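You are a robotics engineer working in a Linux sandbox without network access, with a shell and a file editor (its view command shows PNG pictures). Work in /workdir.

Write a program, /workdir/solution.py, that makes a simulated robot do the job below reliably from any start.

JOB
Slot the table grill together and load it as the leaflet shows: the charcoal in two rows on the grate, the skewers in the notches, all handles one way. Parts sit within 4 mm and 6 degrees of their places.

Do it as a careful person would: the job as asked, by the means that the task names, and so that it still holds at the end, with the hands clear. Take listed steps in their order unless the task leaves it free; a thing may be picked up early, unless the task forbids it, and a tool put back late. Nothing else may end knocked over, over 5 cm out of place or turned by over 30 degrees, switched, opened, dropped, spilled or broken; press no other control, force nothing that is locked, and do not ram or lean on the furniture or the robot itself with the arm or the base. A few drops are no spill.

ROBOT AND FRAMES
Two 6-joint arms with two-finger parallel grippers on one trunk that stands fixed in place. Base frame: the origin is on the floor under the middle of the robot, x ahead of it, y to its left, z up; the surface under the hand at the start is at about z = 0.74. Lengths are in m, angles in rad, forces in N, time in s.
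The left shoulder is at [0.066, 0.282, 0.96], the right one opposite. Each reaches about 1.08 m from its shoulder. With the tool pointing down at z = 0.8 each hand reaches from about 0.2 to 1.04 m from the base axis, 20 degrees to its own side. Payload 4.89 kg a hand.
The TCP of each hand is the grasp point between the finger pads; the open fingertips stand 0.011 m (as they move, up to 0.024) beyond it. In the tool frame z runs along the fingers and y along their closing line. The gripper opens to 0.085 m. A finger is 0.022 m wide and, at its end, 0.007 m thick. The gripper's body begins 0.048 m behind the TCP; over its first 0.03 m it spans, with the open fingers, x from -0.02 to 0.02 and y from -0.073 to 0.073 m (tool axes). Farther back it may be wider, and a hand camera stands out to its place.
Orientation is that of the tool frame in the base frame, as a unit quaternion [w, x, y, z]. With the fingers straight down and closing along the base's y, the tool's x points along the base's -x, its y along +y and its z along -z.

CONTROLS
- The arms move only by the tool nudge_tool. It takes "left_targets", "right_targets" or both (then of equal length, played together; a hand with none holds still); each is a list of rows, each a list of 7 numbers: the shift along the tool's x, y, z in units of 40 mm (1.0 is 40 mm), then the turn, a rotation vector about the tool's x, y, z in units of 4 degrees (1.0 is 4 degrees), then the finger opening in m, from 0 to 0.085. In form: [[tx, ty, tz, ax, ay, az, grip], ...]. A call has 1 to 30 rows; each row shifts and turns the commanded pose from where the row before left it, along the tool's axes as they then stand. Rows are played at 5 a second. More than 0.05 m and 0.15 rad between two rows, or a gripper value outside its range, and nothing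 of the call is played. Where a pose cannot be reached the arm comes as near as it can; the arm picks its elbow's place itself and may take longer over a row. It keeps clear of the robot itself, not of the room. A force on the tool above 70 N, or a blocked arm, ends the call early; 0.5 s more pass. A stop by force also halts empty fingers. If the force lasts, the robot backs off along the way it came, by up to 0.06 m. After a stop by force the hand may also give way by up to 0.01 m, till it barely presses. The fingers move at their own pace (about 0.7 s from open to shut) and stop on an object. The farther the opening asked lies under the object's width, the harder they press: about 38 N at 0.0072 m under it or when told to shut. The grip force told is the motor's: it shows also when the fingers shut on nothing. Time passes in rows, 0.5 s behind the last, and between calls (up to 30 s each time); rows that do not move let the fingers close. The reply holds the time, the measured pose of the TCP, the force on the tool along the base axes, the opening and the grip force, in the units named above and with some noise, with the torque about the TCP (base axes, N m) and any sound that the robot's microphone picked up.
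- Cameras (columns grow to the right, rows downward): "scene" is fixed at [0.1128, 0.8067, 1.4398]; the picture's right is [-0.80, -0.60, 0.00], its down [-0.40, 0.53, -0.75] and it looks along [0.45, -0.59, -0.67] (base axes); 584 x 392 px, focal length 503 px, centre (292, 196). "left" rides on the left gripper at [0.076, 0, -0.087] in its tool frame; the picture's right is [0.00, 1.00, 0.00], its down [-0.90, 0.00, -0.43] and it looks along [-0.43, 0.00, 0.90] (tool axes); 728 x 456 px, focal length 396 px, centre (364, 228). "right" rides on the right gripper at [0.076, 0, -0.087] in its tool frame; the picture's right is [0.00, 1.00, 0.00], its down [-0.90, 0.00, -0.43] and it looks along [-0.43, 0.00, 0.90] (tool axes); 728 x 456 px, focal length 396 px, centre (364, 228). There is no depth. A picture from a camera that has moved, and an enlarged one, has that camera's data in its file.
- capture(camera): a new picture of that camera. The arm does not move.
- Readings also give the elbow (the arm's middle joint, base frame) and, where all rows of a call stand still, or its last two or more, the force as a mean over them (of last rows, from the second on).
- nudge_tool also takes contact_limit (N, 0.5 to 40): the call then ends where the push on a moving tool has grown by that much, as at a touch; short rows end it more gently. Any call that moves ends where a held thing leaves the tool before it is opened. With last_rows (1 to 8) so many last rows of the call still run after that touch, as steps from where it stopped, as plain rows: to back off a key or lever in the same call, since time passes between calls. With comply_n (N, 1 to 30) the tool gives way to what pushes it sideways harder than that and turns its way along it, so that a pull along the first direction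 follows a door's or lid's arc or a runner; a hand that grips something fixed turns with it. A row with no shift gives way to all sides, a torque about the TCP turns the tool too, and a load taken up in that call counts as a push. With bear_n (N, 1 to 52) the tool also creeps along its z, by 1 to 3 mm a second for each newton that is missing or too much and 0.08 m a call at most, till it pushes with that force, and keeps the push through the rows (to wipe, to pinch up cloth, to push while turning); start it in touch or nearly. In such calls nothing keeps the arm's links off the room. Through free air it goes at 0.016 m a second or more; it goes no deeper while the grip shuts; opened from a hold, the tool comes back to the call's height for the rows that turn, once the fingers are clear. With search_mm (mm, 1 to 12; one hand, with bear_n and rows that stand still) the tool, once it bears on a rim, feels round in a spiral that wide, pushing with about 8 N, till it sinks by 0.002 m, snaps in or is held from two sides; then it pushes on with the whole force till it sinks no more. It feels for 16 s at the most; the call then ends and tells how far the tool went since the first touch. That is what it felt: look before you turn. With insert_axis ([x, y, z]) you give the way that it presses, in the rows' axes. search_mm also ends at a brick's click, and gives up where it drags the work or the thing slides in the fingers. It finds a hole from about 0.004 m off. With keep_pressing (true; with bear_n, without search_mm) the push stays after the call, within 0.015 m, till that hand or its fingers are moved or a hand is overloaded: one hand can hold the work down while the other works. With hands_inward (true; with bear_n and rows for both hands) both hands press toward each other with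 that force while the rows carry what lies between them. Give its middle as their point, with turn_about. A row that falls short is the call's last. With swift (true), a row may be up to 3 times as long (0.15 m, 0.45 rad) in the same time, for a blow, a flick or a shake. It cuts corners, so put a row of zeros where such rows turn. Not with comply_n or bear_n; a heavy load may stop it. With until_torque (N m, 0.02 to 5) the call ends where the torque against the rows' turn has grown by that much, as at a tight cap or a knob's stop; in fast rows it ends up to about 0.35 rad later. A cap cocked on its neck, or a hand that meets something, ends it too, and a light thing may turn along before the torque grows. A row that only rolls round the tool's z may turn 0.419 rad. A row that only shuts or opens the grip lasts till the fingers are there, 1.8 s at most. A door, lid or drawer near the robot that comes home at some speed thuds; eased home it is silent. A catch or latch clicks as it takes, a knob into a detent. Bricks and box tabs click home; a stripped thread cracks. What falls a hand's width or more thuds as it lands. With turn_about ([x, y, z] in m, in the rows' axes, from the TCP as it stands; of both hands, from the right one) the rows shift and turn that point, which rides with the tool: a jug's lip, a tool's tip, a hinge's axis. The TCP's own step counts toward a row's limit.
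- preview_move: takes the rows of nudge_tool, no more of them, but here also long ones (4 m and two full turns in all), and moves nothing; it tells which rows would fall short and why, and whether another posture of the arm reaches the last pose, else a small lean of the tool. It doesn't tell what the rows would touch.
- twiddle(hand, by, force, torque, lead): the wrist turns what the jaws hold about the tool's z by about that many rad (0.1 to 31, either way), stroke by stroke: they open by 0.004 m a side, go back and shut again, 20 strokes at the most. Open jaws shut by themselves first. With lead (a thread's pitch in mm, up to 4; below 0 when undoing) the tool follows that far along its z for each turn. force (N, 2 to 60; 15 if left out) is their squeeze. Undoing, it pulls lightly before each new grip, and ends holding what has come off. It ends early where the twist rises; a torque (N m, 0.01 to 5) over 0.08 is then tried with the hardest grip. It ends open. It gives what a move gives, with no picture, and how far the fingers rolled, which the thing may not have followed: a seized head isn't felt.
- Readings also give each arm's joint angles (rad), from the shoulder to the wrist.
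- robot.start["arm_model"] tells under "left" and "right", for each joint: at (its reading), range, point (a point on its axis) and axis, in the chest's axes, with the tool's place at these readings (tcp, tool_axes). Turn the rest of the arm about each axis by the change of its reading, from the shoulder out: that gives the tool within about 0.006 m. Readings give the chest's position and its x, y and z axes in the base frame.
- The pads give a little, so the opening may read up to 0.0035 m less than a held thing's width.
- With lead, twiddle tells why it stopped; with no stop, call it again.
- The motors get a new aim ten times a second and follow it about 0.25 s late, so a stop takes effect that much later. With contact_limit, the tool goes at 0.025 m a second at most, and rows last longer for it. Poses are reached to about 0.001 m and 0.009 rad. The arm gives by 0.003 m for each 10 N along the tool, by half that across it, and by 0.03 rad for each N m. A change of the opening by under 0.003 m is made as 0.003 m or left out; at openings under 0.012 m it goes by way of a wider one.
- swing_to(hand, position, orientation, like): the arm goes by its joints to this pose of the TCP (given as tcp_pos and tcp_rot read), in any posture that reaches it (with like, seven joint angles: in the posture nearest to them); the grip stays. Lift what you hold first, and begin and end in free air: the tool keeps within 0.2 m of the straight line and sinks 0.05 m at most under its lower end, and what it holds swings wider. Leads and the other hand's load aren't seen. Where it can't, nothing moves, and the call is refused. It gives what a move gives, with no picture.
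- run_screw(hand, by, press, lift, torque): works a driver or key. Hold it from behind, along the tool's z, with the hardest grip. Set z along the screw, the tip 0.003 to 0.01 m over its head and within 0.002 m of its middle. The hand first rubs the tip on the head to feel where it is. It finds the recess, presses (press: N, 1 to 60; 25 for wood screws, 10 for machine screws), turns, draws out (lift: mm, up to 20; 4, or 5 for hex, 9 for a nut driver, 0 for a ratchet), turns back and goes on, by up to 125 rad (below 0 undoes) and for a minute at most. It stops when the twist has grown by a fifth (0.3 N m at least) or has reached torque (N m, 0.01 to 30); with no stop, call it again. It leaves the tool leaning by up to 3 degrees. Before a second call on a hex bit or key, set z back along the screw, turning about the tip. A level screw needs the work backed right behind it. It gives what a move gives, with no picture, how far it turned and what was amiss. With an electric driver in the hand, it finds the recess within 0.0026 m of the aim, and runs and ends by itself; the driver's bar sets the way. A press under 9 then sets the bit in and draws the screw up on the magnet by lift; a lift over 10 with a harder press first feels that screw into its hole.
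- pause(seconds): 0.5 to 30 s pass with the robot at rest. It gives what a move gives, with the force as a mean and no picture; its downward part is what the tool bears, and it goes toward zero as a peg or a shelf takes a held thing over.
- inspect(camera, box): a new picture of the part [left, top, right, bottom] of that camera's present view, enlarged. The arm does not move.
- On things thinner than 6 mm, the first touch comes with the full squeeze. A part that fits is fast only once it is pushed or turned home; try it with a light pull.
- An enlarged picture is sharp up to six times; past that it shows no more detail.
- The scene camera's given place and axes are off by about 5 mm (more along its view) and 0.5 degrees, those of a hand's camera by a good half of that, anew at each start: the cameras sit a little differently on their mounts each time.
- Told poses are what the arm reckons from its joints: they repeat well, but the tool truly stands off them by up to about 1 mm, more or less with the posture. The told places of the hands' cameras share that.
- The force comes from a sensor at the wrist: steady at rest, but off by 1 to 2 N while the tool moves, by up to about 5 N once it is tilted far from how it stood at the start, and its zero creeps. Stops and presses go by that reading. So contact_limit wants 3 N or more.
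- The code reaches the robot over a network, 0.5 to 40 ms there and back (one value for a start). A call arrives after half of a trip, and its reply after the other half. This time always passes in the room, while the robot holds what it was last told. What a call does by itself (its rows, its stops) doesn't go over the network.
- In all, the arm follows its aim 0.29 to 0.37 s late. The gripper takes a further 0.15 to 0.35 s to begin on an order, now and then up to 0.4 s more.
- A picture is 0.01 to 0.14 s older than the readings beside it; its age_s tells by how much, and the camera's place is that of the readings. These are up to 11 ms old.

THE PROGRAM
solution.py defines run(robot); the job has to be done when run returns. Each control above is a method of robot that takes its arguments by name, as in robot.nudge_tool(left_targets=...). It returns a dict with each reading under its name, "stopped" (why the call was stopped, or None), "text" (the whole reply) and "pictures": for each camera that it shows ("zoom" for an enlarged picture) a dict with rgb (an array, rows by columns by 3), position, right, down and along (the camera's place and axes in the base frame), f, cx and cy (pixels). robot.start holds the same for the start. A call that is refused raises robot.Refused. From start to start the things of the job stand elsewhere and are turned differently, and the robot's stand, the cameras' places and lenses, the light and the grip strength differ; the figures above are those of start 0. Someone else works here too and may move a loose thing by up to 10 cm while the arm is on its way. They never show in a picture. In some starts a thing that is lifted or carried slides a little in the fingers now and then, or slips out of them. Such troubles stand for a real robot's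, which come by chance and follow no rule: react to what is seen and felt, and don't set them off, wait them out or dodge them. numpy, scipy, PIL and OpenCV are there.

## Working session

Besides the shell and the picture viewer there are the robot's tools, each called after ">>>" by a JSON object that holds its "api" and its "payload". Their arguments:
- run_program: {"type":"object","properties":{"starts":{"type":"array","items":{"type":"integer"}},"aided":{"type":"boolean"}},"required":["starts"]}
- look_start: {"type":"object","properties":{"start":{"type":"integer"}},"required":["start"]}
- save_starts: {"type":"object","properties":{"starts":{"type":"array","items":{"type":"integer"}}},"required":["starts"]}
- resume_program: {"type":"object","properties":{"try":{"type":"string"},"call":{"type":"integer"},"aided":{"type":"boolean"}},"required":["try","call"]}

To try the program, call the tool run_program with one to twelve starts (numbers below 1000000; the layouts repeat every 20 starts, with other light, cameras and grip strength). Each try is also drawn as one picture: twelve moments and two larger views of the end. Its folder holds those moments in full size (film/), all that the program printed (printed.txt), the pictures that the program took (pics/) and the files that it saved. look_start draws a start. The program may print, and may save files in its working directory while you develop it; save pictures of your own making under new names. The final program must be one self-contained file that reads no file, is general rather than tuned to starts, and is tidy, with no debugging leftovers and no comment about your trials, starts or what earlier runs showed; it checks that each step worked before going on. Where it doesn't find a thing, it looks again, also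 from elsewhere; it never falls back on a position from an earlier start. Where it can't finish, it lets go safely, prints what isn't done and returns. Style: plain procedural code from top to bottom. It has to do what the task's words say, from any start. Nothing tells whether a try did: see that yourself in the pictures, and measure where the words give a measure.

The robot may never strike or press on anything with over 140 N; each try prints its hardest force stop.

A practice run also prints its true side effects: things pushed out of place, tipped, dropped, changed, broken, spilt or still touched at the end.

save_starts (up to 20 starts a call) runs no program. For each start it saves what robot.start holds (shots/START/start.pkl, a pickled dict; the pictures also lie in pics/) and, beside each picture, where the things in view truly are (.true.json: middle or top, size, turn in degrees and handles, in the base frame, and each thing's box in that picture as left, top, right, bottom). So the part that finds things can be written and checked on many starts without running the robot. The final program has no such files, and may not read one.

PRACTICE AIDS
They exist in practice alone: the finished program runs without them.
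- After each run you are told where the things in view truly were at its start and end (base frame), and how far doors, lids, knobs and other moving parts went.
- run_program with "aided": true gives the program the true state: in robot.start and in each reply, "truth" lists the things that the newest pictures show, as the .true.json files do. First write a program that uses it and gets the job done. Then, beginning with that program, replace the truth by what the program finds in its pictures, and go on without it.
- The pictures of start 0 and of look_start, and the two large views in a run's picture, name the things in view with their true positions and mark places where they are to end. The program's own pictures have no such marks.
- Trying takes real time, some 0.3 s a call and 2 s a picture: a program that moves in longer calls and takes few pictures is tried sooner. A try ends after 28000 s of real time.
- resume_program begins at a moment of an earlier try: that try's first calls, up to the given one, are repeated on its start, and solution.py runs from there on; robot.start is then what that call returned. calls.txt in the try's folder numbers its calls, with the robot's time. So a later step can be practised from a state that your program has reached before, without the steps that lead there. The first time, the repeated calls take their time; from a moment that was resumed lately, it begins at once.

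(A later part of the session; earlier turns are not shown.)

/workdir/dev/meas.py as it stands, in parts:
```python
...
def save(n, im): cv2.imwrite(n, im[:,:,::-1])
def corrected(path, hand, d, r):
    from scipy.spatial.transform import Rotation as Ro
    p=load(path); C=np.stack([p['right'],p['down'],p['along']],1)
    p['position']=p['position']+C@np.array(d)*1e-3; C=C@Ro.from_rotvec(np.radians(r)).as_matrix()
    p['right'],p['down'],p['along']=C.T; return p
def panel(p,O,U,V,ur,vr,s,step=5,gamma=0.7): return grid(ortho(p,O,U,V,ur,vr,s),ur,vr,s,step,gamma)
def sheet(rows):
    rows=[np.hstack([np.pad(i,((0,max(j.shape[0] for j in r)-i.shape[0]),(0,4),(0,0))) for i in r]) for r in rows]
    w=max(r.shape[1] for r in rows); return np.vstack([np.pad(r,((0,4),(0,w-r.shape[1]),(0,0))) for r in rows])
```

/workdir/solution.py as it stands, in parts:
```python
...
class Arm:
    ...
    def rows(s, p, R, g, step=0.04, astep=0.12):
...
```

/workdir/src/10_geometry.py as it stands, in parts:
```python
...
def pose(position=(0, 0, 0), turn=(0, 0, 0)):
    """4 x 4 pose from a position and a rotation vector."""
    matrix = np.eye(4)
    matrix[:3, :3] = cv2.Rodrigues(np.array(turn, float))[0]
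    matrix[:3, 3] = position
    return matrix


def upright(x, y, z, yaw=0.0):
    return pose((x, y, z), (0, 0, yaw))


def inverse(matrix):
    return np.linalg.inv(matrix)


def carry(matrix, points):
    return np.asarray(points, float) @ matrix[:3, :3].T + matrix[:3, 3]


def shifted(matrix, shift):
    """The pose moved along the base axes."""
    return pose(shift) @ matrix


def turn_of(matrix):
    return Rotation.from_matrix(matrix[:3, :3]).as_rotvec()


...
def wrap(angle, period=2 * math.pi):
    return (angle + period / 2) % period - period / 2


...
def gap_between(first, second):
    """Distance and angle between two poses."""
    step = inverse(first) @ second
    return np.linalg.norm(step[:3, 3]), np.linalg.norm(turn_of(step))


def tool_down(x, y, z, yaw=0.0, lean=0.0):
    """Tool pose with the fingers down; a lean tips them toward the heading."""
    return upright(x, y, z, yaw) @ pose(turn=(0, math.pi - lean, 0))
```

View /workdir/tmp/a.png

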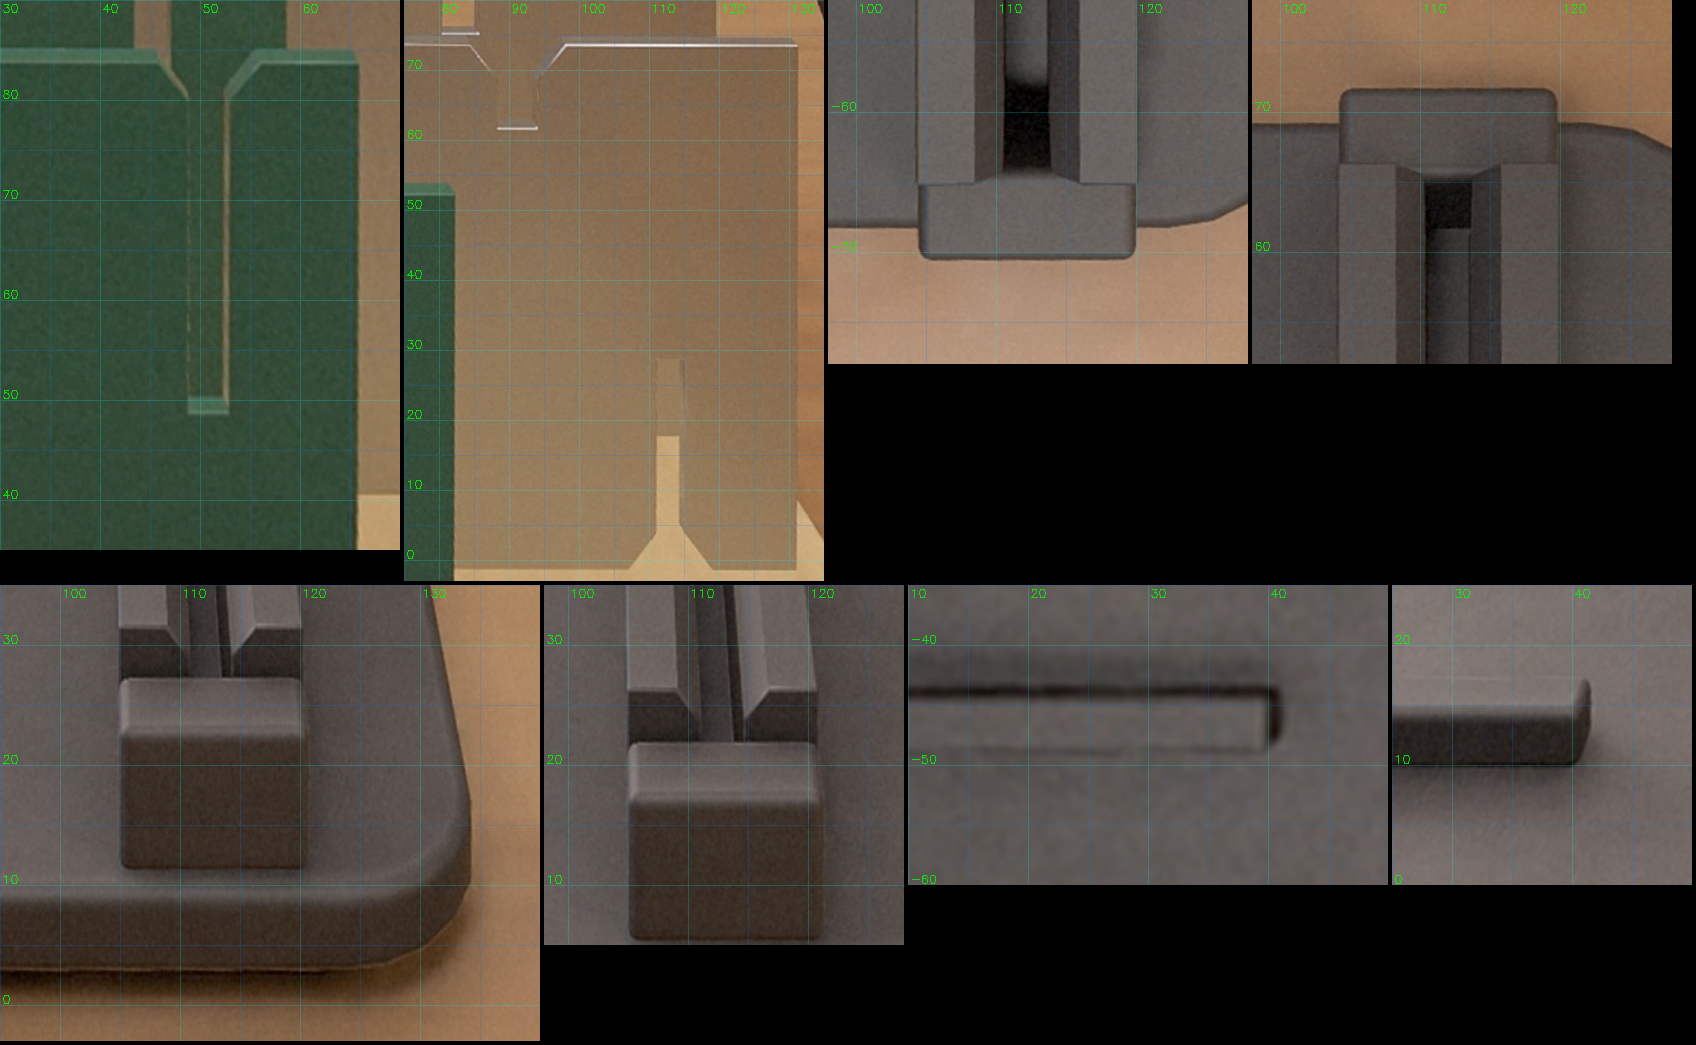

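```bash
cd /workdir; cat > tmp/t.py <<'EOF'
import sys; sys.path.insert(0,'dev')
from meas import *
L=lambda n: corrected('runs/004_start9/'+n,'left',[-0.15,1.38,-1.54],[0.1,0.04,-0.23])
Rr=lambda n: corrected('runs/004_start9/'+n,'right',[-1.22,-4.16,-3.24],[0.13,-0.03,-0.40])
X,Y,Z=np.eye(3); G=np.array([0.444,0.285,0.748]); P=np.array([0.547,0.285,0.748])
r1=[panel(L('grate_top_a'),G+0.026*Z,Y,X,(70,105),(-42,42),7),panel(L('grate_obl_a'),G-0.036*X,Y,Z,(70,100),(0,52),10),
    panel(L('grate_obl_a'),G+0.0905*Y,X,Z,(-42,42),(0,52),7),panel(L('pan_top'),P+0.019*Z,Y,X,(75,105),(-48,-10),12)]
r2=[panel(L('rack_side_b'),P+0.1*Y,X,Z,(-50,-15),(-3,25),12),panel(L('plates_front'),P-0.0425*X,Y,Z,(80,110),(-3,25),12)]
a=np.radians(1); U=np.array([np.cos(a),np.sin(a),0]); V=np.array([-np.sin(a),np.cos(a),0])
r3=[panel(Rr('sk_top_a'),[0.562,-0.219,0.7605],U,V,(-110,110),(-18,18),7.5)]
r4=[panel(Rr('sk_side_a'),[0.564,-0.307,0.744],U,Z,(-110,110),(-3,35),7.5)]
save('tmp/a.png',sheet([r1,r2,r3,r4]))
EOF
python3 tmp/t.py
```

```text
(no output)
```

View /workdir/tmp/a.png

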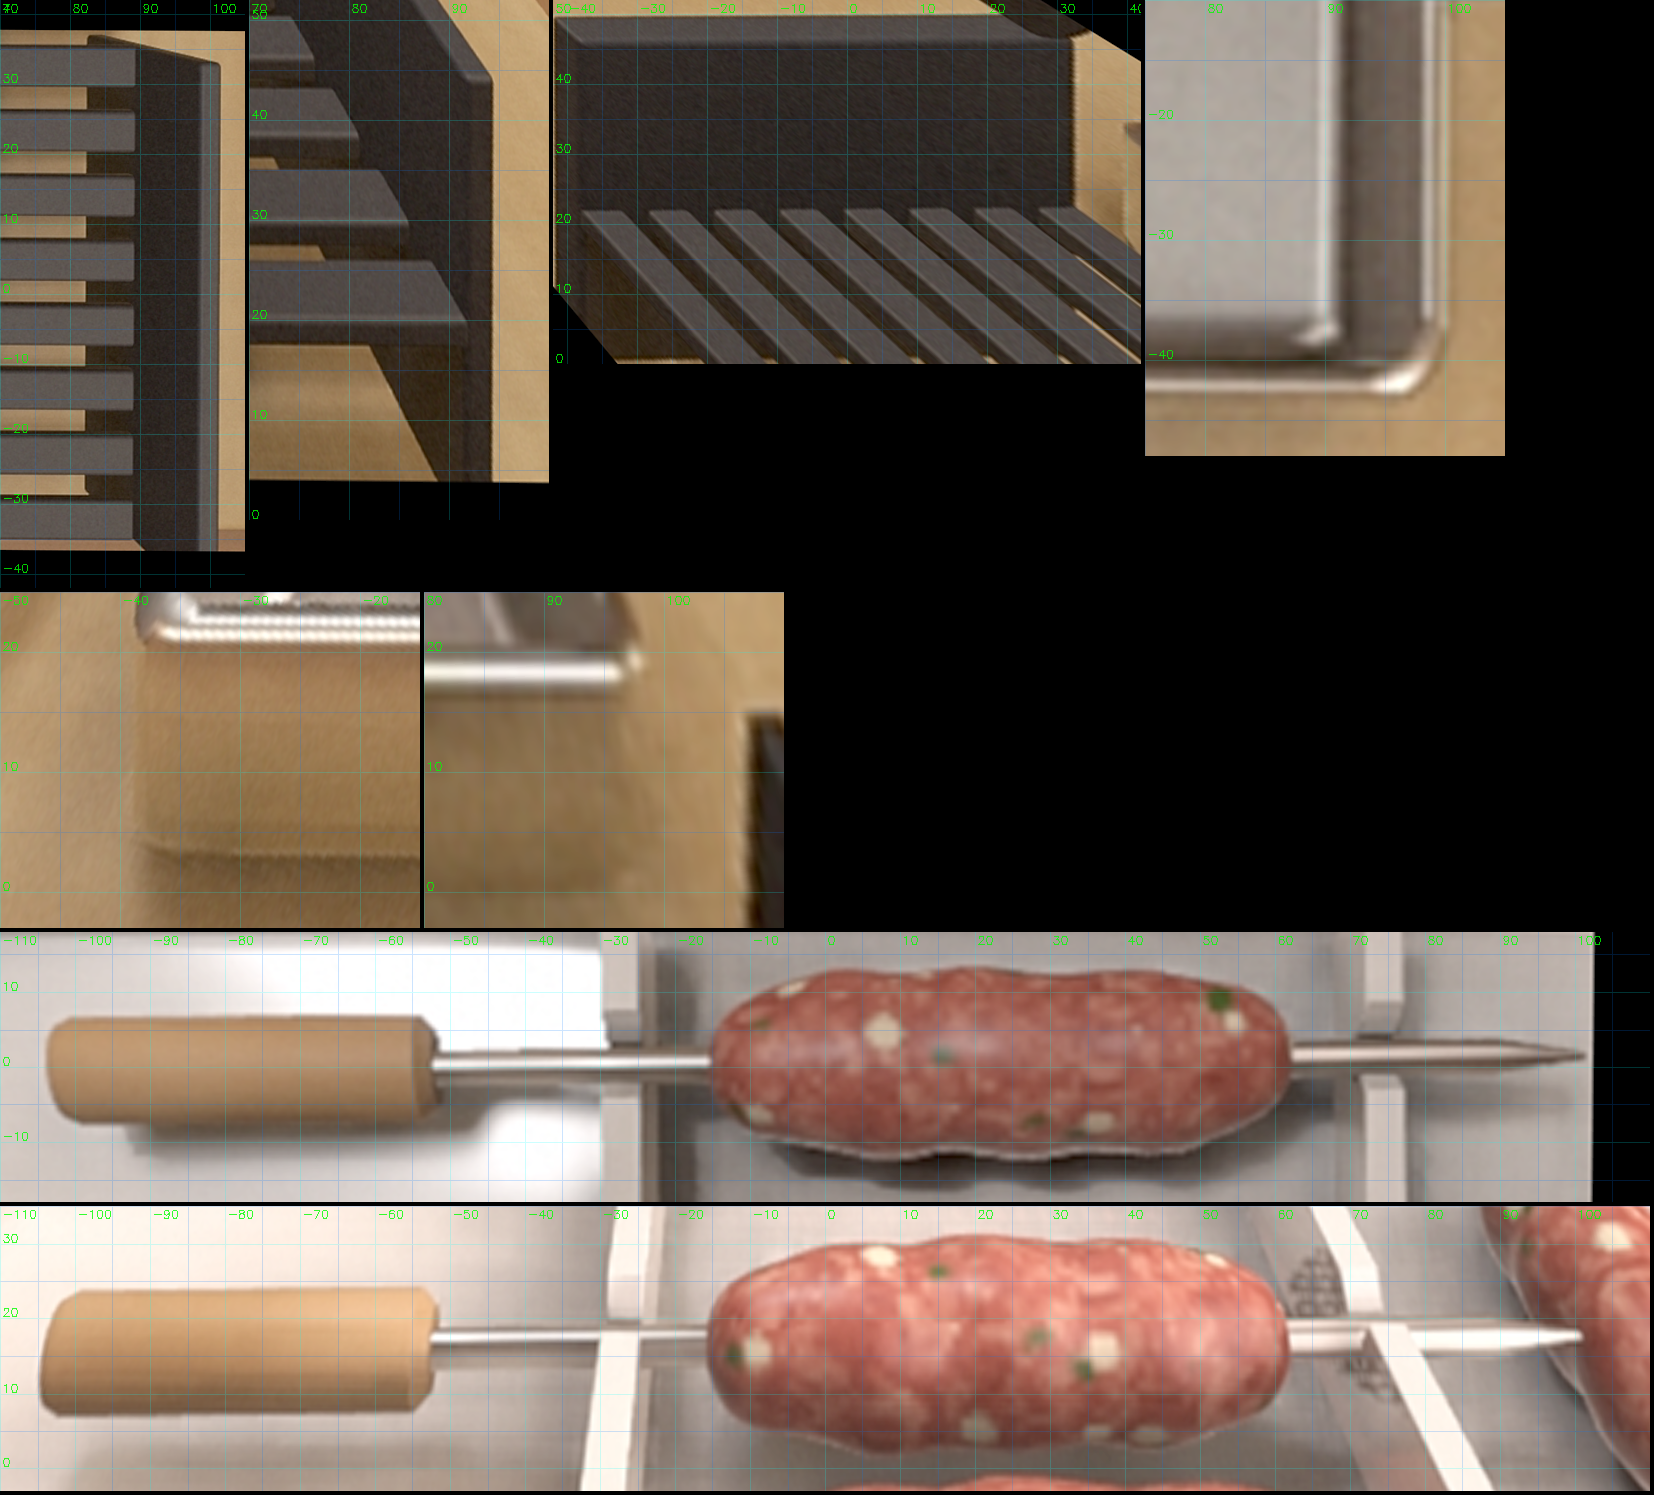

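```bash
cd /workdir
cat > dev/p1.py <<'EOF'
import math, numpy as np, cv2, pickle
from scipy.spatial.transform import Rotation
MM = 1e-3
EOF
cat src/10_geometry.py >> dev/p1.py; cat >> dev/p1.py <<'EOF'

def tip(w): return (10.6 + math.sqrt(57.06**2 - (w * 500 - 5)**2) - 43.0) * MM
def tool(job, hand):
    r = job['reply']; w, x, y, z = r[hand + '_tcp_rot']
    m = pose(r[hand + '_tcp_pos']); m[:3, :3] = Rotation.from_quat([x, y, z, w]).as_matrix(); return m
def move(job, hand, goals, opening=None, step=0.04, still=1, **options):
    if opening is not None: job['grip'][hand] = opening
    g = job['grip'][hand]; here = tool(job, hand); rows = []
    for goal in (goals if isinstance(goals, list) else [goals]):
        d, a = gap_between(here, goal); n = max(1, math.ceil(max(d / step, a / 0.13)))
        sh = (goal[:3, 3] - here[:3, 3]) / n; tv = turn_of(inverse(here) @ goal) / n
        for i in range(n):
            rows.append([*map(float, here[:3, :3].T @ sh / 0.04), *map(float, tv / math.radians(4)), g])
            here = shifted(here, sh) @ pose(turn=tv)
    rows += [[0] * 6 + [g]] * still
    for i in range(0, len(rows), 30):
        job['reply'] = r = job['robot'].nudge_tool(**{hand + '_targets': rows[i:i + 30]}, **options)
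        if r['stopped']: print('   STOP', r['stopped'], np.round(r[hand + '_tcp_pos'], 4), r[hand + '_force'], r[hand + '_torque']); break
    extra = [l for l in r['text'].split('\n') if not l.startswith(('left', 'right', 'clock', 'chest'))]
    if extra: print('   TEXT', extra)
    return r
def grip(job, hand, w):
    job['grip'][hand] = w
    job['reply'] = r = job['robot'].nudge_tool(**{hand + '_targets': [[0] * 6 + [w]] * 3}); return r
def exact(job, hand, goal):
    move(job, hand, goal, still=2)
    for i in range(2):
        d, a = gap_between(tool(job, hand), goal)
        if d < 0.0004 and a < 0.004: break
        move(job, hand, goal, still=2)
def truth(job, name, near, cam='scene'):
    r = job['robot'].capture(camera=cam)
    for t in r['truth']:
        pass
    T = [t for t in r['truth'] if t['name'] == name]
    if not T: return None
    return min(T, key=lambda t: np.linalg.norm(np.array(t['centre'])[:2] - np.array(near)[:2]))
def short(t): return t and (t['centre'], t['yaw'], t['tilt'])
def frame(t, z=None):
    c = t['centre']; return upright(c[0], c[1], t['foot_top_z'][0] if z is None else z, wrap(math.radians(t['yaw'] + 90), math.pi))
def transfer(job, hand, name, t0, hold, w0, target, w1, cam='scene', fr=frame, lift=0.13, limit=12):
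    P = fr(t0); G = P @ hold
    move(job, hand, shifted(G, (0, 0, 0.10)), w0)
    t = truth(job, name, t0['centre'], cam)
    if np.linalg.norm(np.subtract(t['centre'], t0['centre'])) > 0.002: print('  MOVED', name, short(t0), short(t))
    P = fr(t); G = P @ hold
    exact(job, hand, shifted(G, (0, 0, 0.035))); move(job, hand, G, step=0.012, contact_limit=10)
    r = grip(job, hand, 0.0); wd = r[hand + '_width']
    f0 = r[hand + '_force']
    H = inverse(tool(job, hand)) @ P
    top = max(P[2, 3], target[2, 3]) + lift
    def rel(tag):
        E = tool(job, hand) @ H; c = carry(E, inverse(P)[:3, :3] @ (np.array(t['centre']) - P[:3, 3]))
        u = truth(job, name, c, cam)
        if u is None: return tag + ' unseen'
        d = tool(job, hand)[:3, :3].T @ (np.array(u['centre']) - c) / MM
        return '%s %s t%s w%.1f' % (tag, np.round(d).astype(int), u['tilt'], job['reply'][hand + '_width'] / MM)
    up = shifted(G, (0, 0, top - P[2, 3])); r = move(job, hand, [shifted(G, (0, 0, 0.02)), up], step=0.025, still=3); a = rel('lifted'); f1 = r[hand + '_force']
    D = target @ inverse(H)
    move(job, hand, shifted(D, (0, 0, top - target[2, 3]))); b = rel('carried')
    exact(job, hand, shifted(D, (0, 0, job.get('hover', 0.025)))); c = rel('over')
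    r = move(job, hand, shifted(D, (0, 0, -0.002)), step=0.004, still=0, contact_limit=limit)
    dz = (tool(job, hand)[2, 3] - D[2, 3]) / MM
    if name == 'green end plate' and dz > 5:
        for dx in (0.8, -0.8, 1.6, -1.6, 2.4, -2.4):
            D2 = D @ pose((dx * MM, 0, 0))
            move(job, hand, shifted(D2, (0, 0, 0.0135)))
            r = move(job, hand, shifted(D2, (0, 0, -0.002)), step=0.004, still=0, contact_limit=6)
            dz = (tool(job, hand)[2, 3] - D[2, 3]) / MM; print('   retry', dx, round(dz, 1))
            if dz < 5: break
    grip(job, hand, w1); move(job, hand, shifted(tool(job, hand), (0, 0, 0.10)))
    u = truth(job, name, target[:3, 3], cam)
    print(name, 'w %.1f' % (wd / MM), 'F', f1[2], a, b, c, 'dz %.1f' % dz, 'end', u and (np.round(carry(inverse(job['B']), u['centre']) / MM, 1).tolist(), u['yaw'], u['tilt']), 'T %.0f' % r['clock'])
def run(robot):
    job = dict(robot=robot, reply=robot.start, grip=dict(left=0.085, right=0.085))
    T = robot.start['truth']; by = lambda n: [t for t in T if t['name'] == n]
    tb = by('grill base')[0]; B = job['B'] = frame(tb); bx, by_ = B[:2, 3]
    move(job, 'right', tool_down(0.5, by_ - 0.5, 1.02))
    def base():
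        t = truth(job, 'grill base', B[:3, 3])
        if short(t) != short(tb): print('  BASE', short(tb), short(t))
        job['B'] = frame(t); return job['B']
    hand = 'left'
    for t, s in zip(sorted(by('green end plate'), key=lambda t: t['centre'][0]), (-1, 1)):
        transfer(job, hand, 'green end plate', t, tool_down(0, 0, 0.085 - 0.025 + tip(0.003), math.pi / 2), 0.022, base() @ upright(0, s * 0.112, 0.010, -math.pi / 2), 0.022, lift=0.11)
    transfer(job, hand, 'ash pan', by('ash pan')[0], tool_down(-0.0415, 0, 0.007 + tip(0.002), math.pi / 2), 0.02, base() @ upright(0, 0, 0.010), 0.014)
    transfer(job, hand, 'fire grate', by('fire grate')[0], tool_down(0, 0, 0.0165 + tip(0.072), math.pi / 2), 0.085, base() @ upright(0, 0, 0.012), 0.085)
    cf = lambda t: upright(*t['centre'][:2], t['centre'][2] - 0.0123, wrap(math.radians(t['yaw']), math.pi / 2))
    for t, (x, y) in zip(by('charcoal cube'), [(x, y) for x in (18, -18) for y in (-64.5, 64.5, -21.5, 21.5)]):
        transfer(job, hand, 'charcoal cube', t, tool_down(0, 0, 0.015 + tip(0.025)), 0.042, base() @ upright(x * MM, y * MM, 0.034), 0.029, fr=cf, lift=0.09, limit=5)
    job['hover'] = 0.072
    for t, s in zip(sorted(by('notched side plate'), key=lambda t: t['centre'][0]), (1, -1)):
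        transfer(job, hand, 'notched side plate', t, tool_down(0, 0, 0.075 - 0.025 + tip(0.003), math.pi / 2), 0.022, base() @ upright(s * 0.05, 0, 0.030), 0.022, lift=0.10, limit=20)
    move(job, 'left', tool_down(0.5, by_ + 0.45, 1.02)); hand = 'right'; job['hover'] = 0.025
    def sf(t):
        return upright(*t['centre'], math.radians(t['yaw'] + 90)) @ pose((0.024, 0, 0))
    for k, y in enumerate((90, 54, 18, -18, -54, -90)):
        move(job, hand, tool_down(bx - 0.03, by_ - 0.36, 1.0), 0.03)
        S = [t for t in robot.capture(camera='right')['truth'] if t['name'] == 'beef skewer' and t['centre'][2] < 0.8 and abs(t['yaw'] + 90) < 10 and t['centre'][2] > 0.758]
        if not S: break
        t = max(S, key=lambda t: t['centre'][1])
        transfer(job, hand, 'beef skewer', t, tool_down(-0.095, 0, -0.009 + tip(0.014)), 0.028, base() @ upright(0, y * MM, 0.095), 0.024, cam='right', fr=sf, lift=0.05, limit=4)
    move(job, hand, tool_down(bx - 0.03, by_ - 0.36, 1.0), 0.03)
    r = robot.preview_move(right_targets=[[0, 0, 0, 0, 0, 50, 0.03], [0, 0, -20, 0, 0, 0, 0.03]]); print({k: v for k, v in r.items() if k != 'truth'})
EOF
cp dev/p1.py solution.py
```

```text
(no output)
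```

>>> {"api": "run_program", "payload": {"starts": [0], "aided": true}}

```text
start 0: the program ran to its end; ended at 367 s after 302 calls; force stops 0; side effects: none; picture: runs/006_start0/film.png
truly, at the start (base frame, m): grill base middle [0.601, 0.127, 0.753], turned -87.0 degrees; green end plate middle [0.64, 0.44, 0.794], turned -91.0 degrees; notched side plate middle [0.708, 0.439, 0.789], turned -91.0 degrees; green end plate middle [0.606, 0.441, 0.794], turned -91.0 degrees; notched side plate middle [0.674, 0.439, 0.789], turned -91.0 degrees; ash pan middle [0.539, 0.442, 0.758], turned -91.0 degrees; fire grate middle [0.436, 0.444, 0.771], turned -91.0 degrees; charcoal cube middle [0.451, 0.267, 0.752], turned -69.0 degrees; charcoal cube middle [0.424, 0.158, 0.756], turned -88.0 degrees; charcoal cube middle [0.424, 0.102, 0.756], turned -92.0 degrees; charcoal cube middle [0.382, -0.124, 0.752], turned 117.0 degrees; charcoal cube middle [0.373, 0.215, 0.752], turned -129.0 degrees; charcoal cube middle [0.474, 0.158, 0.756], turned -93.0 degrees; charcoal cube middle [0.474, 0.102, 0.756], turned -86.0 degrees; charcoal cube middle [0.371, 0.047, 0.752], turned 161.0 degrees; beef skewer middle [0.588, -0.063, 0.76], turned -93.0 degrees
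truly, at the end (base frame, m): grill base middle [0.601, 0.127, 0.753], turned -87.0 degrees; green end plate middle [0.595, 0.239, 0.792], turned -177.0 degrees; notched side plate middle [0.551, 0.124, 0.807], turned -87.0 degrees; green end plate middle [0.606, 0.015, 0.792], turned -177.0 degrees; notched side plate middle [0.651, 0.13, 0.807], turned -87.0 degrees; ash pan middle [0.52, 0.442, 0.758], turned -92.0 degrees; fire grate middle [0.602, 0.125, 0.773], turned -87.0 degrees; charcoal cube middle [0.622, 0.063, 0.784], turned -87.0 degrees; charcoal cube middle [0.621, 0.107, 0.784], turned -87.0 degrees; charcoal cube middle [0.619, 0.15, 0.784], turned 93.0 degrees; charcoal cube middle [0.587, 0.062, 0.784], turned -87.0 degrees; charcoal cube middle [0.584, 0.104, 0.784], turned -87.0 degrees; charcoal cube middle [0.582, 0.147, 0.784], turned -177.0 degrees; beef skewer middle [0.573, 0.216, 0.835], turned -87.0 degrees; beef skewer middle [0.586, -0.107, 0.76], turned -93.0 degrees; beef skewer middle [0.584, -0.151, 0.76], turned -93.0 degrees
ver [0 1 1] t0 w24.8 dz -0.9 end ([18.9, -21.0, 44.0], -87.0, 0) T 167
charcoal cube w 24.8 F -0.6 lifted [-1  0 -1] t0 w24.8 carried [-1  1  0] t0 w24.8 over [ 0  1 -1] t0 w24.8 dz -1.7 end ([19.2, 22.0, 44.0], 93.0, 0) T 191
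charcoal cube w 24.8 F -0.4 lifted [1 1 0] t1 w24.8 carried [ 0  0 -1] t0 w24.8 over [ 0  0 -1] t0 w24.8 dz -1.3 end ([-17.4, -64.2, 44.0], -87.0, 0) T 212
   STOP stopped in row 7 (left hand): the force on the tool changed by as much as was asked; the commanded pose now lies on the row's line, as far along as the tool got [0.5795 0.1908 0.8137] [1.0, 0.6, 0.9] [-0.09, 0.13, 0.0]
   TEXT ["stopped in row 7 (left hand): the force on the tool changed by as much as was asked; the commanded pose now lies on the row's line, as far along as the tool got"]
charcoal cube w 24.8 F -0.5 lifted [ 0  0 -1] t1 w24.8 carried [ 0  1 -1] t0 w24.8 over [0 0 0] t0 w24.8 dz 1.0 end ([-15.6, 64.9, 44.0], -86.0, 0) T 235
charcoal cube w 24.8 F -0.2 lifted [0 0 0] t1 w24.8 carried [ 0  0 -1] t0 w24.8 over [ 0  0 -1] t0 w24.8 dz -2.3 end ([-18.2, -22.1, 44.0], -87.0, 0) T 257
charcoal cube w 25.3 F -0.7 lifted [-1  0 -1] t0 w25.3 carried [-1  0  0] t0 w25.3 over [0 0 0] t1 w25.3 dz -1.9 end ([-17.9, 21.0, 44.0], -177.0, 0) T 280
notched side plate w 2.8 F -4.9 lifted [ 0  0 -1] t1 w2.8 carried [ 0  0 -1] t0 w2.8 over [0 0 0] t0 w2.8 dz -0.1 end ([50.1, 0.4, 67.0], -87.0, 0) T 304
notched side plate w 2.8 F -4.7 lifted [ 1  0 -1] t0 w2.8 carried [0 0 0] t0 w2.8 over [1 0 0] t0 w2.8 dz 0.1 end ([-50.1, -0.4, 67.0], -87.0, 0) T 330
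   STOP stopped in row 7 (right hand): the force on the tool changed by as much as was asked; the commanded pose now lies on the row's line, as far along as the tool got [0.5027 0.2121 0.8508] [-0.4, -1.0, 0.4] [0.09, -0.07, 0.0]
   TEXT ["stopped in row 7 (right hand): the force on the tool changed by as much as was asked; the commanded pose now lies on the row's line, as far along as the tool got"]
beef skewer w 12.0 F -1.0 lifted [0 0 0] t0 w12.0 carried [ 0  1 -1] t0 w12.0 over [1 0 0] t1 w12.0 dz 0.0 end ([-23.3, 90.3, 95.0], -87.0, 0) T 360
{'stopped': None, 'text': 'right hand would fall short: row 1, 2 (row 1: joint 6 at its end (1 is at the shoulder); short by 0.001 m and 0.524 rad; no clear posture reaches the last pose from here)', 'right hand would fall short': 'row 1, 2 (row 1: joint 6 at its end (1 is at the shoulder); short by 0.001 m and 0.524 rad; no clear posture reaches the last pose from here)', 'pictures': {}}
```

```bash
cd /workdir; grep -v TEXT runs/006_start0/printed.txt | cut -c1-260 | sed 's/the commanded pose now.*got//' | head -20
```

```text
green end plate w 2.8 F -2.3 lifted [ 1  0 -1] t0 w2.8 carried [ 0  1 -1] t0 w2.8 over [ 1  0 -1] t0 w2.8 dz 0.0 end ([-0.9, -112.1, 53.0], -177.0, 0) T 25
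green end plate w 2.8 F -2.4 lifted [ 0  0 -1] t1 w2.8 carried [ 0  0 -1] t0 w2.8 over [ 1  0 -1] t0 w2.8 dz -0.2 end ([-0.1, 112.2, 53.0], -177.0, 0) T 50
   STOP stopped in row 5 (left hand): the held thing left the tool; the commanded pose is now the measured one [0.4973 0.4429 0.8795] [0.2, 0.1, 0.4] [-0.01, 0.03, -0.02]
ash pan w 2.8 F 0.4 lifted [  0  15 101] t0 w0.0 carried [-318   61  133] t0 w0.0 over [-319   58   29] t0 w0.0 dz -2.1 end ([-59.4, 318.5, 18.0], -92.0, 0) T 75
fire grate w 72.0 F -3.9 lifted [ 0 -1  0] t1 w72.0 carried [ 1 -1  0] t0 w72.0 over [ 1 -1  0] t0 w72.0 dz -1.8 end ([1.0, -0.1, 33.0], -87.0, 0) T 99
charcoal cube w 24.8 F -0.3 lifted [ 0  1 -1] t0 w24.8 carried [0 0 0] t0 w24.8 over [ 1  1 -1] t0 w24.8 dz -1.8 end ([17.6, -66.0, 44.0], -87.0, 0) T 121
   STOP stopped in row 7 (left hand): the force on the tool changed by as much as was asked;  [0.6147 0.1927 0.814 ] [0.6, 0.4, 0.7] [-0.04, 0.09, 0.01]
charcoal cube w 24.8 F -0.2 lifted [ 0  1 -1] t0 w24.8 carried [0 1 0] t0 w24.8 over [ 0  1 -1] t0 w24.8 dz 1.1 end ([17.5, 66.2, 44.0], -87.0, 0) T 144
charcoal cube w 24.8 F -0.2 lifted [0 0 1] t0 w24.8 carried [0 0 0] t0 w24.8 over [0 1 1] t0 w24.8 dz -0.9 end ([18.9, -21.0, 44.0], -87.0, 0) T 167
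charcoal cube w 24.8 F -0.6 lifted [-1  0 -1] t0 w24.8 carried [-1  1  0] t0 w24.8 over [ 0  1 -1] t0 w24.8 dz -1.7 end ([19.2, 22.0, 44.0], 93.0, 0) T 191
charcoal cube w 24.8 F -0.4 lifted [1 1 0] t1 w24.8 carried [ 0  0 -1] t0 w24.8 over [ 0  0 -1] t0 w24.8 dz -1.3 end ([-17.4, -64.2, 44.0], -87.0, 0) T 212
   STOP stopped in row 7 (left hand): the force on the tool changed by as much as was asked;  [0.5795 0.1908 0.8137] [1.0, 0.6, 0.9] [-0.09, 0.13, 0.0]
charcoal cube w 24.8 F -0.5 lifted [ 0  0 -1] t1 w24.8 carried [ 0  1 -1] t0 w24.8 over [0 0 0] t0 w24.8 dz 1.0 end ([-15.6, 64.9, 44.0], -86.0, 0) T 235
charcoal cube w 24.8 F -0.2 lifted [0 0 0] t1 w24.8 carried [ 0  0 -1] t0 w24.8 over [ 0  0 -1] t0 w24.8 dz -2.3 end ([-18.2, -22.1, 44.0], -87.0, 0) T 257
charcoal cube w 25.3 F -0.7 lifted [-1  0 -1] t0 w25.3 carried [-1  0  0] t0 w25.3 over [0 0 0] t1 w25.3 dz -1.9 end ([-17.9, 21.0, 44.0], -177.0, 0) T 280
notched side plate w 2.8 F -4.9 lifted [ 0  0 -1] t1 w2.8 carried [ 0  0 -1] t0 w2.8 over [0 0 0] t0 w2.8 dz -0.1 end ([50.1, 0.4, 67.0], -87.0, 0) T 304
notched side plate w 2.8 F -4.7 lifted [ 1  0 -1] t0 w2.8 carried [0 0 0] t0 w2.8 over [1 0 0] t0 w2.8 dz 0.1 end ([-50.1, -0.4, 67.0], -87.0, 0) T 330
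   STOP stopped in row 7 (right hand): the force on the tool changed by as much as was asked;  [0.5027 0.2121 0.8508] [-0.4, -1.0, 0.4] [0.09, -0.07, 0.0]
beef skewer w 12.0 F -1.0 lifted [0 0 0] t0 w12.0 carried [ 0  1 -1] t0 w12.0 over [1 0 0] t1 w12.0 dz 0.0 end ([-23.3, 90.3, 95.0], -87.0, 0) T 360
{'stopped': None, 'text': 'right hand would fall short: row 1, 2 (row 1: joint 6 at its end (1 is at the shoulder); short by 0.001 m and 0.524 rad; no clear posture reaches the last pose from here)', 'right hand would fall short': 'row 1, 2 (row 1: joint 6 at 
```

View /workdir/runs/006_start0/film.png

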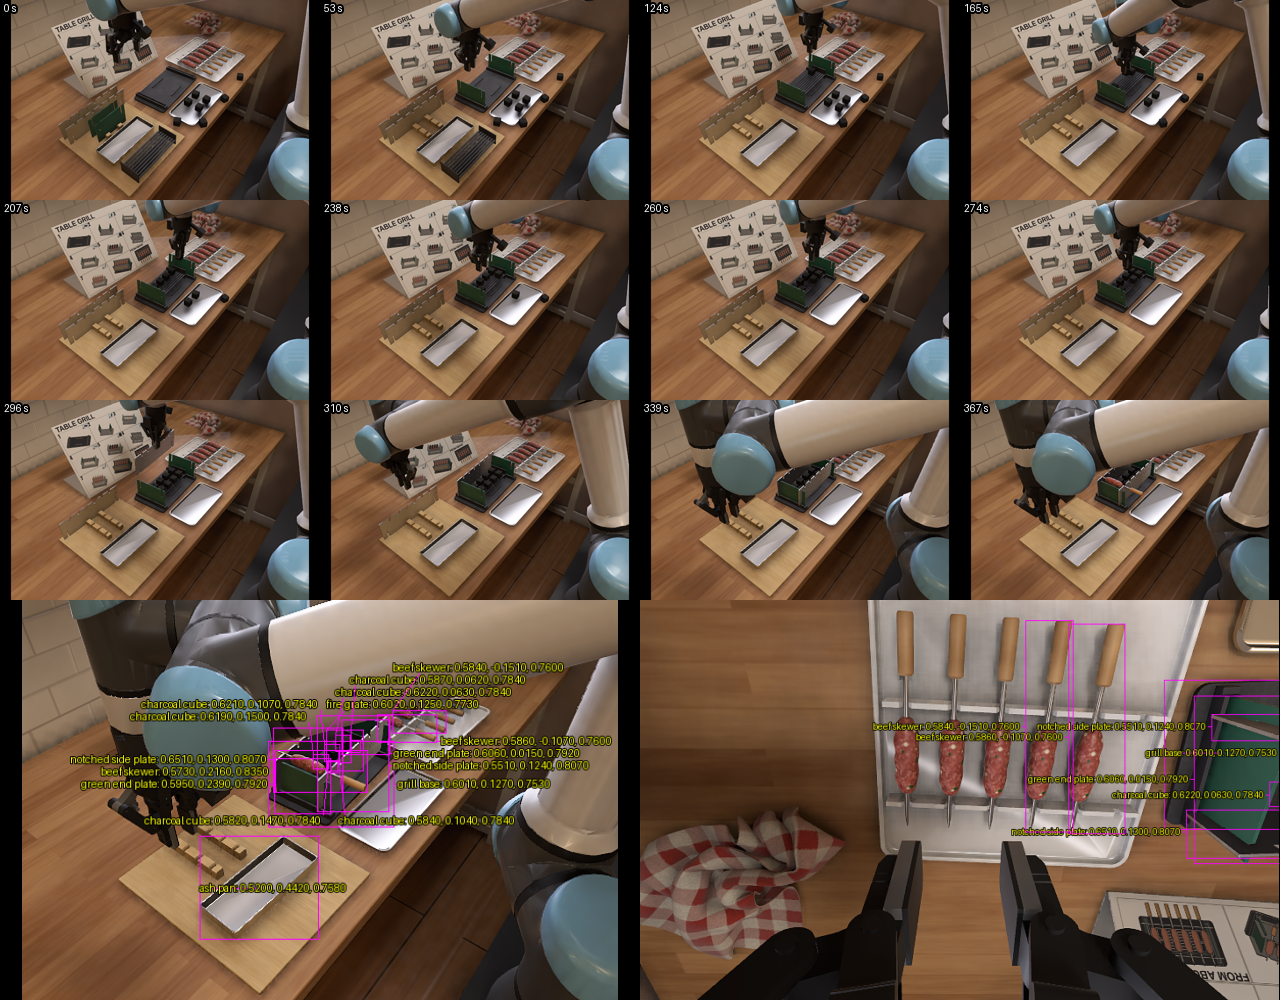

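```bash
cd /workdir; sed '/^def run(robot)/,$d' dev/p1.py | sed "/extra = /d;/if extra/d" > dev/p1lib.py; cat > dev/e4.py <<'EOF'
def run(robot):
    job = dict(robot=robot, reply=robot.start, grip=dict(left=0.085, right=0.085)); hand = 'left'
    t = [t for t in robot.start['truth'] if t['name'] == 'ash pan'][0]
    move(job, 'right', tool_down(0.5, -0.5, 1.02))
    for depth in (0.007, 0.0035, 0.0035):
        P = frame(t); G = P @ tool_down(-0.0415, 0, depth + tip(0.002), math.pi / 2)
        move(job, hand, shifted(G, (0, 0, 0.1)), 0.02); exact(job, hand, shifted(G, (0, 0, 0.03))); move(job, hand, G, step=0.012, contact_limit=10)
        r = grip(job, hand, 0.0); o = [(r['left_width'], r['left_gripper_force'], r['left_force'][2])]
        for h in (0.01, 0.03, 0.03, 0.08, 0.08):
            r = move(job, hand, shifted(G, (0, 0, h)), step=0.01, still=8)
            u = truth(job, 'ash pan', t['centre'], 'left'); o.append((r['left_width'], r['left_force'][2], r['left_torque'][1], u['tilt'], round(u['centre'][2] - h, 3)))
        print(depth, o)
        move(job, hand, G, step=0.01, contact_limit=10); grip(job, hand, 0.02); move(job, hand, shifted(G, (0, 0, 0.1)))
        t = truth(job, 'ash pan', t['centre'], 'left')
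    move(job, hand, tool_down(0.45, 0.55, 0.80), 0.0)
    for w in (0.0, 0.025, 0.072):
        move(job, hand, tool_down(0.55, t['centre'][1] + 0.22, 0.77), w, still=5); move(job, hand, tool_down(0.55, t['centre'][1] + 0.22, 0.74), step=0.001, contact_limit=4)
        r = robot.pause(seconds=0.5); print(w, r['left_tcp_pos'][2], r['left_force'], tip(w))
EOF
cat dev/p1lib.py dev/e4.py > solution.py
```

```text
(no output)
```

>>> {"api": "run_program", "payload": {"starts": [0,1], "aided": true}}

```text
start 0: the program ran to its end; ended at 107 s after 71 calls; force stops 1, the hardest at 110 N; side effects: grill grate is still touched; picture: runs/007_start0/film.png
truly, at the start (base frame, m): grill base middle [0.601, 0.127, 0.753], turned -87.0 degrees; green end plate middle [0.64, 0.44, 0.794], turned -91.0 degrees; notched side plate middle [0.708, 0.439, 0.789], turned -91.0 degrees; green end plate middle [0.606, 0.441, 0.794], turned -91.0 degrees; notched side plate middle [0.674, 0.439, 0.789], turned -91.0 degrees; ash pan middle [0.539, 0.442, 0.758], turned -91.0 degrees; fire grate middle [0.436, 0.444, 0.771], turned -91.0 degrees; charcoal cube middle [0.451, 0.267, 0.752], turned -69.0 degrees; charcoal cube middle [0.424, 0.158, 0.756], turned -88.0 degrees; charcoal cube middle [0.424, 0.102, 0.756], turned -92.0 degrees; charcoal cube middle [0.382, -0.124, 0.752], turned 117.0 degrees; charcoal cube middle [0.373, 0.215, 0.752], turned -129.0 degrees; charcoal cube middle [0.474, 0.158, 0.756], turned -93.0 degrees; charcoal cube middle [0.474, 0.102, 0.756], turned -86.0 degrees; charcoal cube middle [0.371, 0.047, 0.752], turned 161.0 degrees; beef skewer middle [0.588, -0.063, 0.76], turned -93.0 degrees
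truly, at the end (base frame, m): green end plate middle [0.64, 0.44, 0.794], turned -91.0 degrees; notched side plate middle [0.708, 0.439, 0.789], turned -91.0 degrees; green end plate middle [0.606, 0.441, 0.794], turned -91.0 degrees; notched side plate middle [0.674, 0.439, 0.789], turned -91.0 degrees; ash pan middle [0.539, 0.442, 0.758], turned -91.0 degrees; fire grate middle [0.522, 0.577, 0.832], turned -93.0 degrees; charcoal cube middle [0.451, 0.267, 0.752], turned -69.0 degrees; charcoal cube middle [0.424, 0.158, 0.756], turned -88.0 degrees; charcoal cube middle [0.424, 0.102, 0.756], turned -92.0 degrees; charcoal cube middle [0.373, 0.215, 0.752], turned -129.0 degrees; charcoal cube middle [0.474, 0.158, 0.756], turned -93.0 degrees; charcoal cube middle [0.474, 0.102, 0.756], turned -86.0 degrees; charcoal cube middle [0.371, 0.047, 0.752], turned 161.0 degrees; beef skewer middle [0.586, -0.107, 0.76], turned -93.0 degrees; beef skewer middle [0.584, -0.151, 0.76], turned -93.0 degrees; beef skewer middle [0.582, -0.195, 0.76], turned -93.0 degrees
0.007 [(0.0028, 33.3, 2.0), (0.0028, -1.8, 0.07, 1, 0.758), (0.0028, -1.9, 0.14, 0, 0.758), (0.0028, -2.3, 0.16, 1, 0.758), (0.0028, -1.8, 0.16, 1, 0.757), (0.0028, -1.5, -0.01, 0, 0.759)]
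0.0035 [(0.0028, 33.9, 1.3), (0.0028, -1.5, 0.06, 0, 0.758), (0.0028, -1.8, 0.18, 0, 0.758), (0.0028, -1.8, 0.19, 0, 0.758), (0.0028, -2.2, 0.18, 1, 0.757), (0.0028, -1.7, 0.16, 0, 0.758)]
   STOP stopped in row 10 (left hand): the force on the tool changed by as much as was asked; the commanded pose now lies on the row's line, as far along as the tool got [0.4981 0.4417 0.7808] [-0.2, 0.1, -1.1] [-0.07, 0.01, 0.0]
0.0035 [(0.0028, 33.1, 1.1), (0.0028, -1.7, 0.09, 0, 0.758), (0.0028, -2.0, 0.15, 0, 0.758), (0.0028, -1.7, 0.18, 1, 0.758), (0.0028, -2.1, 0.21, 1, 0.758), (0.0028, -1.8, 0.19, 0, 0.757)]
   STOP stopped in row 5 (left hand): the force on the tool passed its limit at 110 N (the readings are from after the stop); the commanded pose is now the measured one [0.5116 0.6226 0.7834] [-0.3, 0.1, 4.7] [0.01, -0.04, -0.02]
   STOP stopped in row 4 (left hand): the force on the tool changed by as much as was asked; the commanded pose now lies on the row's line, as far along as the tool got [0.512  0.623  0.7832] [1.6, 0.8, 4.1] [-0.16, 0.02, -0.01]
0.0 0.7833 [0.1, 0.6, 4.0] 0.024440510201791825
   STOP stopped in row 3 (left hand): the force on the tool changed by as much as was asked; the commanded pose now lies on the row's line, as far along as the tool got [0.5494 0.6628 0.7783] [-0.5, -0.7, 5.9] [-0.27, 0.03, -0.02]
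0.025 0.7784 [-0.6, -0.5, 5.1] 0.024164950278418872
   STOP stopped in row 3 (left hand): the force on the tool changed by as much as was asked; the commanded pose now lies on the row's line, as far along as the tool got [0.55   0.6624 0.7719] [-0.1, 0.3, 4.9] [-0.22, 0.02, -0.01]
0.072 0.7721 [-1.6, 0.3, 5.3] 0.015504525882217016

start 1: the program ran to its end; ended at 113 s after 71 calls; force stops 0; side effects: none; picture: runs/007_start1/film.png
truly, at the start (base frame, m): grill base middle [0.609, -0.013, 0.753], turned -92.0 degrees; green end plate middle [0.648, 0.285, 0.794], turned -90.0 degrees; notched side plate middle [0.716, 0.285, 0.789], turned -90.0 degrees; green end plate middle [0.614, 0.285, 0.794], turned -90.0 degrees; notched side plate middle [0.682, 0.285, 0.789], turned -90.0 degrees; ash pan middle [0.547, 0.285, 0.758], turned -90.0 degrees; fire grate middle [0.444, 0.285, 0.771], turned -90.0 degrees; charcoal cube middle [0.373, -0.024, 0.752], turned -37.0 degrees; charcoal cube middle [0.424, 0.008, 0.756], turned -88.0 degrees; charcoal cube middle [0.424, -0.048, 0.756], turned -92.0 degrees; charcoal cube middle [0.389, -0.232, 0.752], turned 149.0 degrees; charcoal cube middle [0.422, 0.08, 0.756], turned -163.0 degrees; charcoal cube middle [0.474, 0.008, 0.756], turned -93.0 degrees; charcoal cube middle [0.474, -0.048, 0.756], turned -86.0 degrees; charcoal cube middle [0.474, -0.104, 0.756], turned -90.0 degrees; beef skewer middle [0.565, -0.215, 0.76], turned -90.0 degrees
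truly, at the end (base frame, m): grill base middle [0.609, -0.013, 0.753], turned -92.0 degrees; green end plate middle [0.648, 0.285, 0.794], turned -90.0 degrees; notched side plate middle [0.716, 0.285, 0.789], turned -90.0 degrees; green end plate middle [0.614, 0.285, 0.794], turned -90.0 degrees; notched side plate middle [0.682, 0.285, 0.789], turned -90.0 degrees; ash pan middle [0.545, 0.285, 0.758], turned -90.0 degrees; fire grate middle [0.444, 0.285, 0.771], turned -90.0 degrees; charcoal cube middle [0.373, -0.024, 0.752], turned -37.0 degrees; charcoal cube middle [0.424, 0.008, 0.756], turned -88.0 degrees; charcoal cube middle [0.424, -0.048, 0.756], turned -92.0 degrees; charcoal cube middle [0.389, -0.232, 0.752], turned 149.0 degrees; charcoal cube middle [0.422, 0.08, 0.756], turned -163.0 degrees; charcoal cube middle [0.474, 0.008, 0.756], turned -93.0 degrees; charcoal cube middle [0.474, -0.048, 0.756], turned -86.0 degrees; charcoal cube middle [0.474, -0.104, 0.756], turned -90.0 degrees; beef skewer middle [0.565, -0.215, 0.76], turned -90.0 degrees
0.007 [(0.0028, 34.9, 0.2), (0.0028, -1.9, 0.03, 1, 0.757), (0.0028, -1.3, 0.08, 0, 0.758), (0.0028, -1.3, 0.03, 1, 0.757), (0.0028, -1.7, 0.12, 0, 0.758), (0.0028, -2.3, 0.1, 1, 0.757)]
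0.0035 [(0.0028, 35.7, 0.9), (0.0028, -1.7, 0.06, 0, 0.757), (0.0028, -2.3, 0.12, 1, 0.758), (0.0028, -2.0, 0.18, 0, 0.757), (0.0028, -2.1, 0.11, 1, 0.757), (0.0028, -1.9, 0.17, 0, 0.758)]
0.0035 [(0.0028, 35.8, 4.9), (0.0028, -1.5, 0.19, 0, 0.756), (0.0028, -1.6, -0.04, 0, 0.757), (0.0028, -1.4, -0.02, 0, 0.758), (0.0028, -1.3, 0.08, 0, 0.757), (0.0028, -1.6, 0.12, 0, 0.758)]
   STOP stopped in row 8 (left hand): the force on the tool changed by as much as was asked; the commanded pose now lies on the row's line, as far along as the tool got [0.5499 0.5043 0.764 ] [-0.4, -0.6, 0.8] [0.08, -0.05, 0.0]
0.0 0.764 [-0.7, -0.4, 0.5] 0.024440510201791825
   STOP stopped in row 8 (left hand): the force on the tool changed by as much as was asked; the commanded pose now lies on the row's line, as far along as the tool got [0.5493 0.5053 0.764 ] [-0.2, -0.2, 1.4] [0.01, -0.01, 0.0]
0.025 0.764 [-0.3, -0.4, 1.0] 0.024164950278418872
   STOP stopped in row 16 (left hand): the force on the tool changed by as much as was asked; the commanded pose now lies on the row's line, as far along as the tool got [0.551  0.5049 0.7556] [-0.3, -0.4, 1.4] [0.0, 0.0, 0.0]
0.072 0.7556 [-0.5, -0.3, 1.4] 0.015504525882217016
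```

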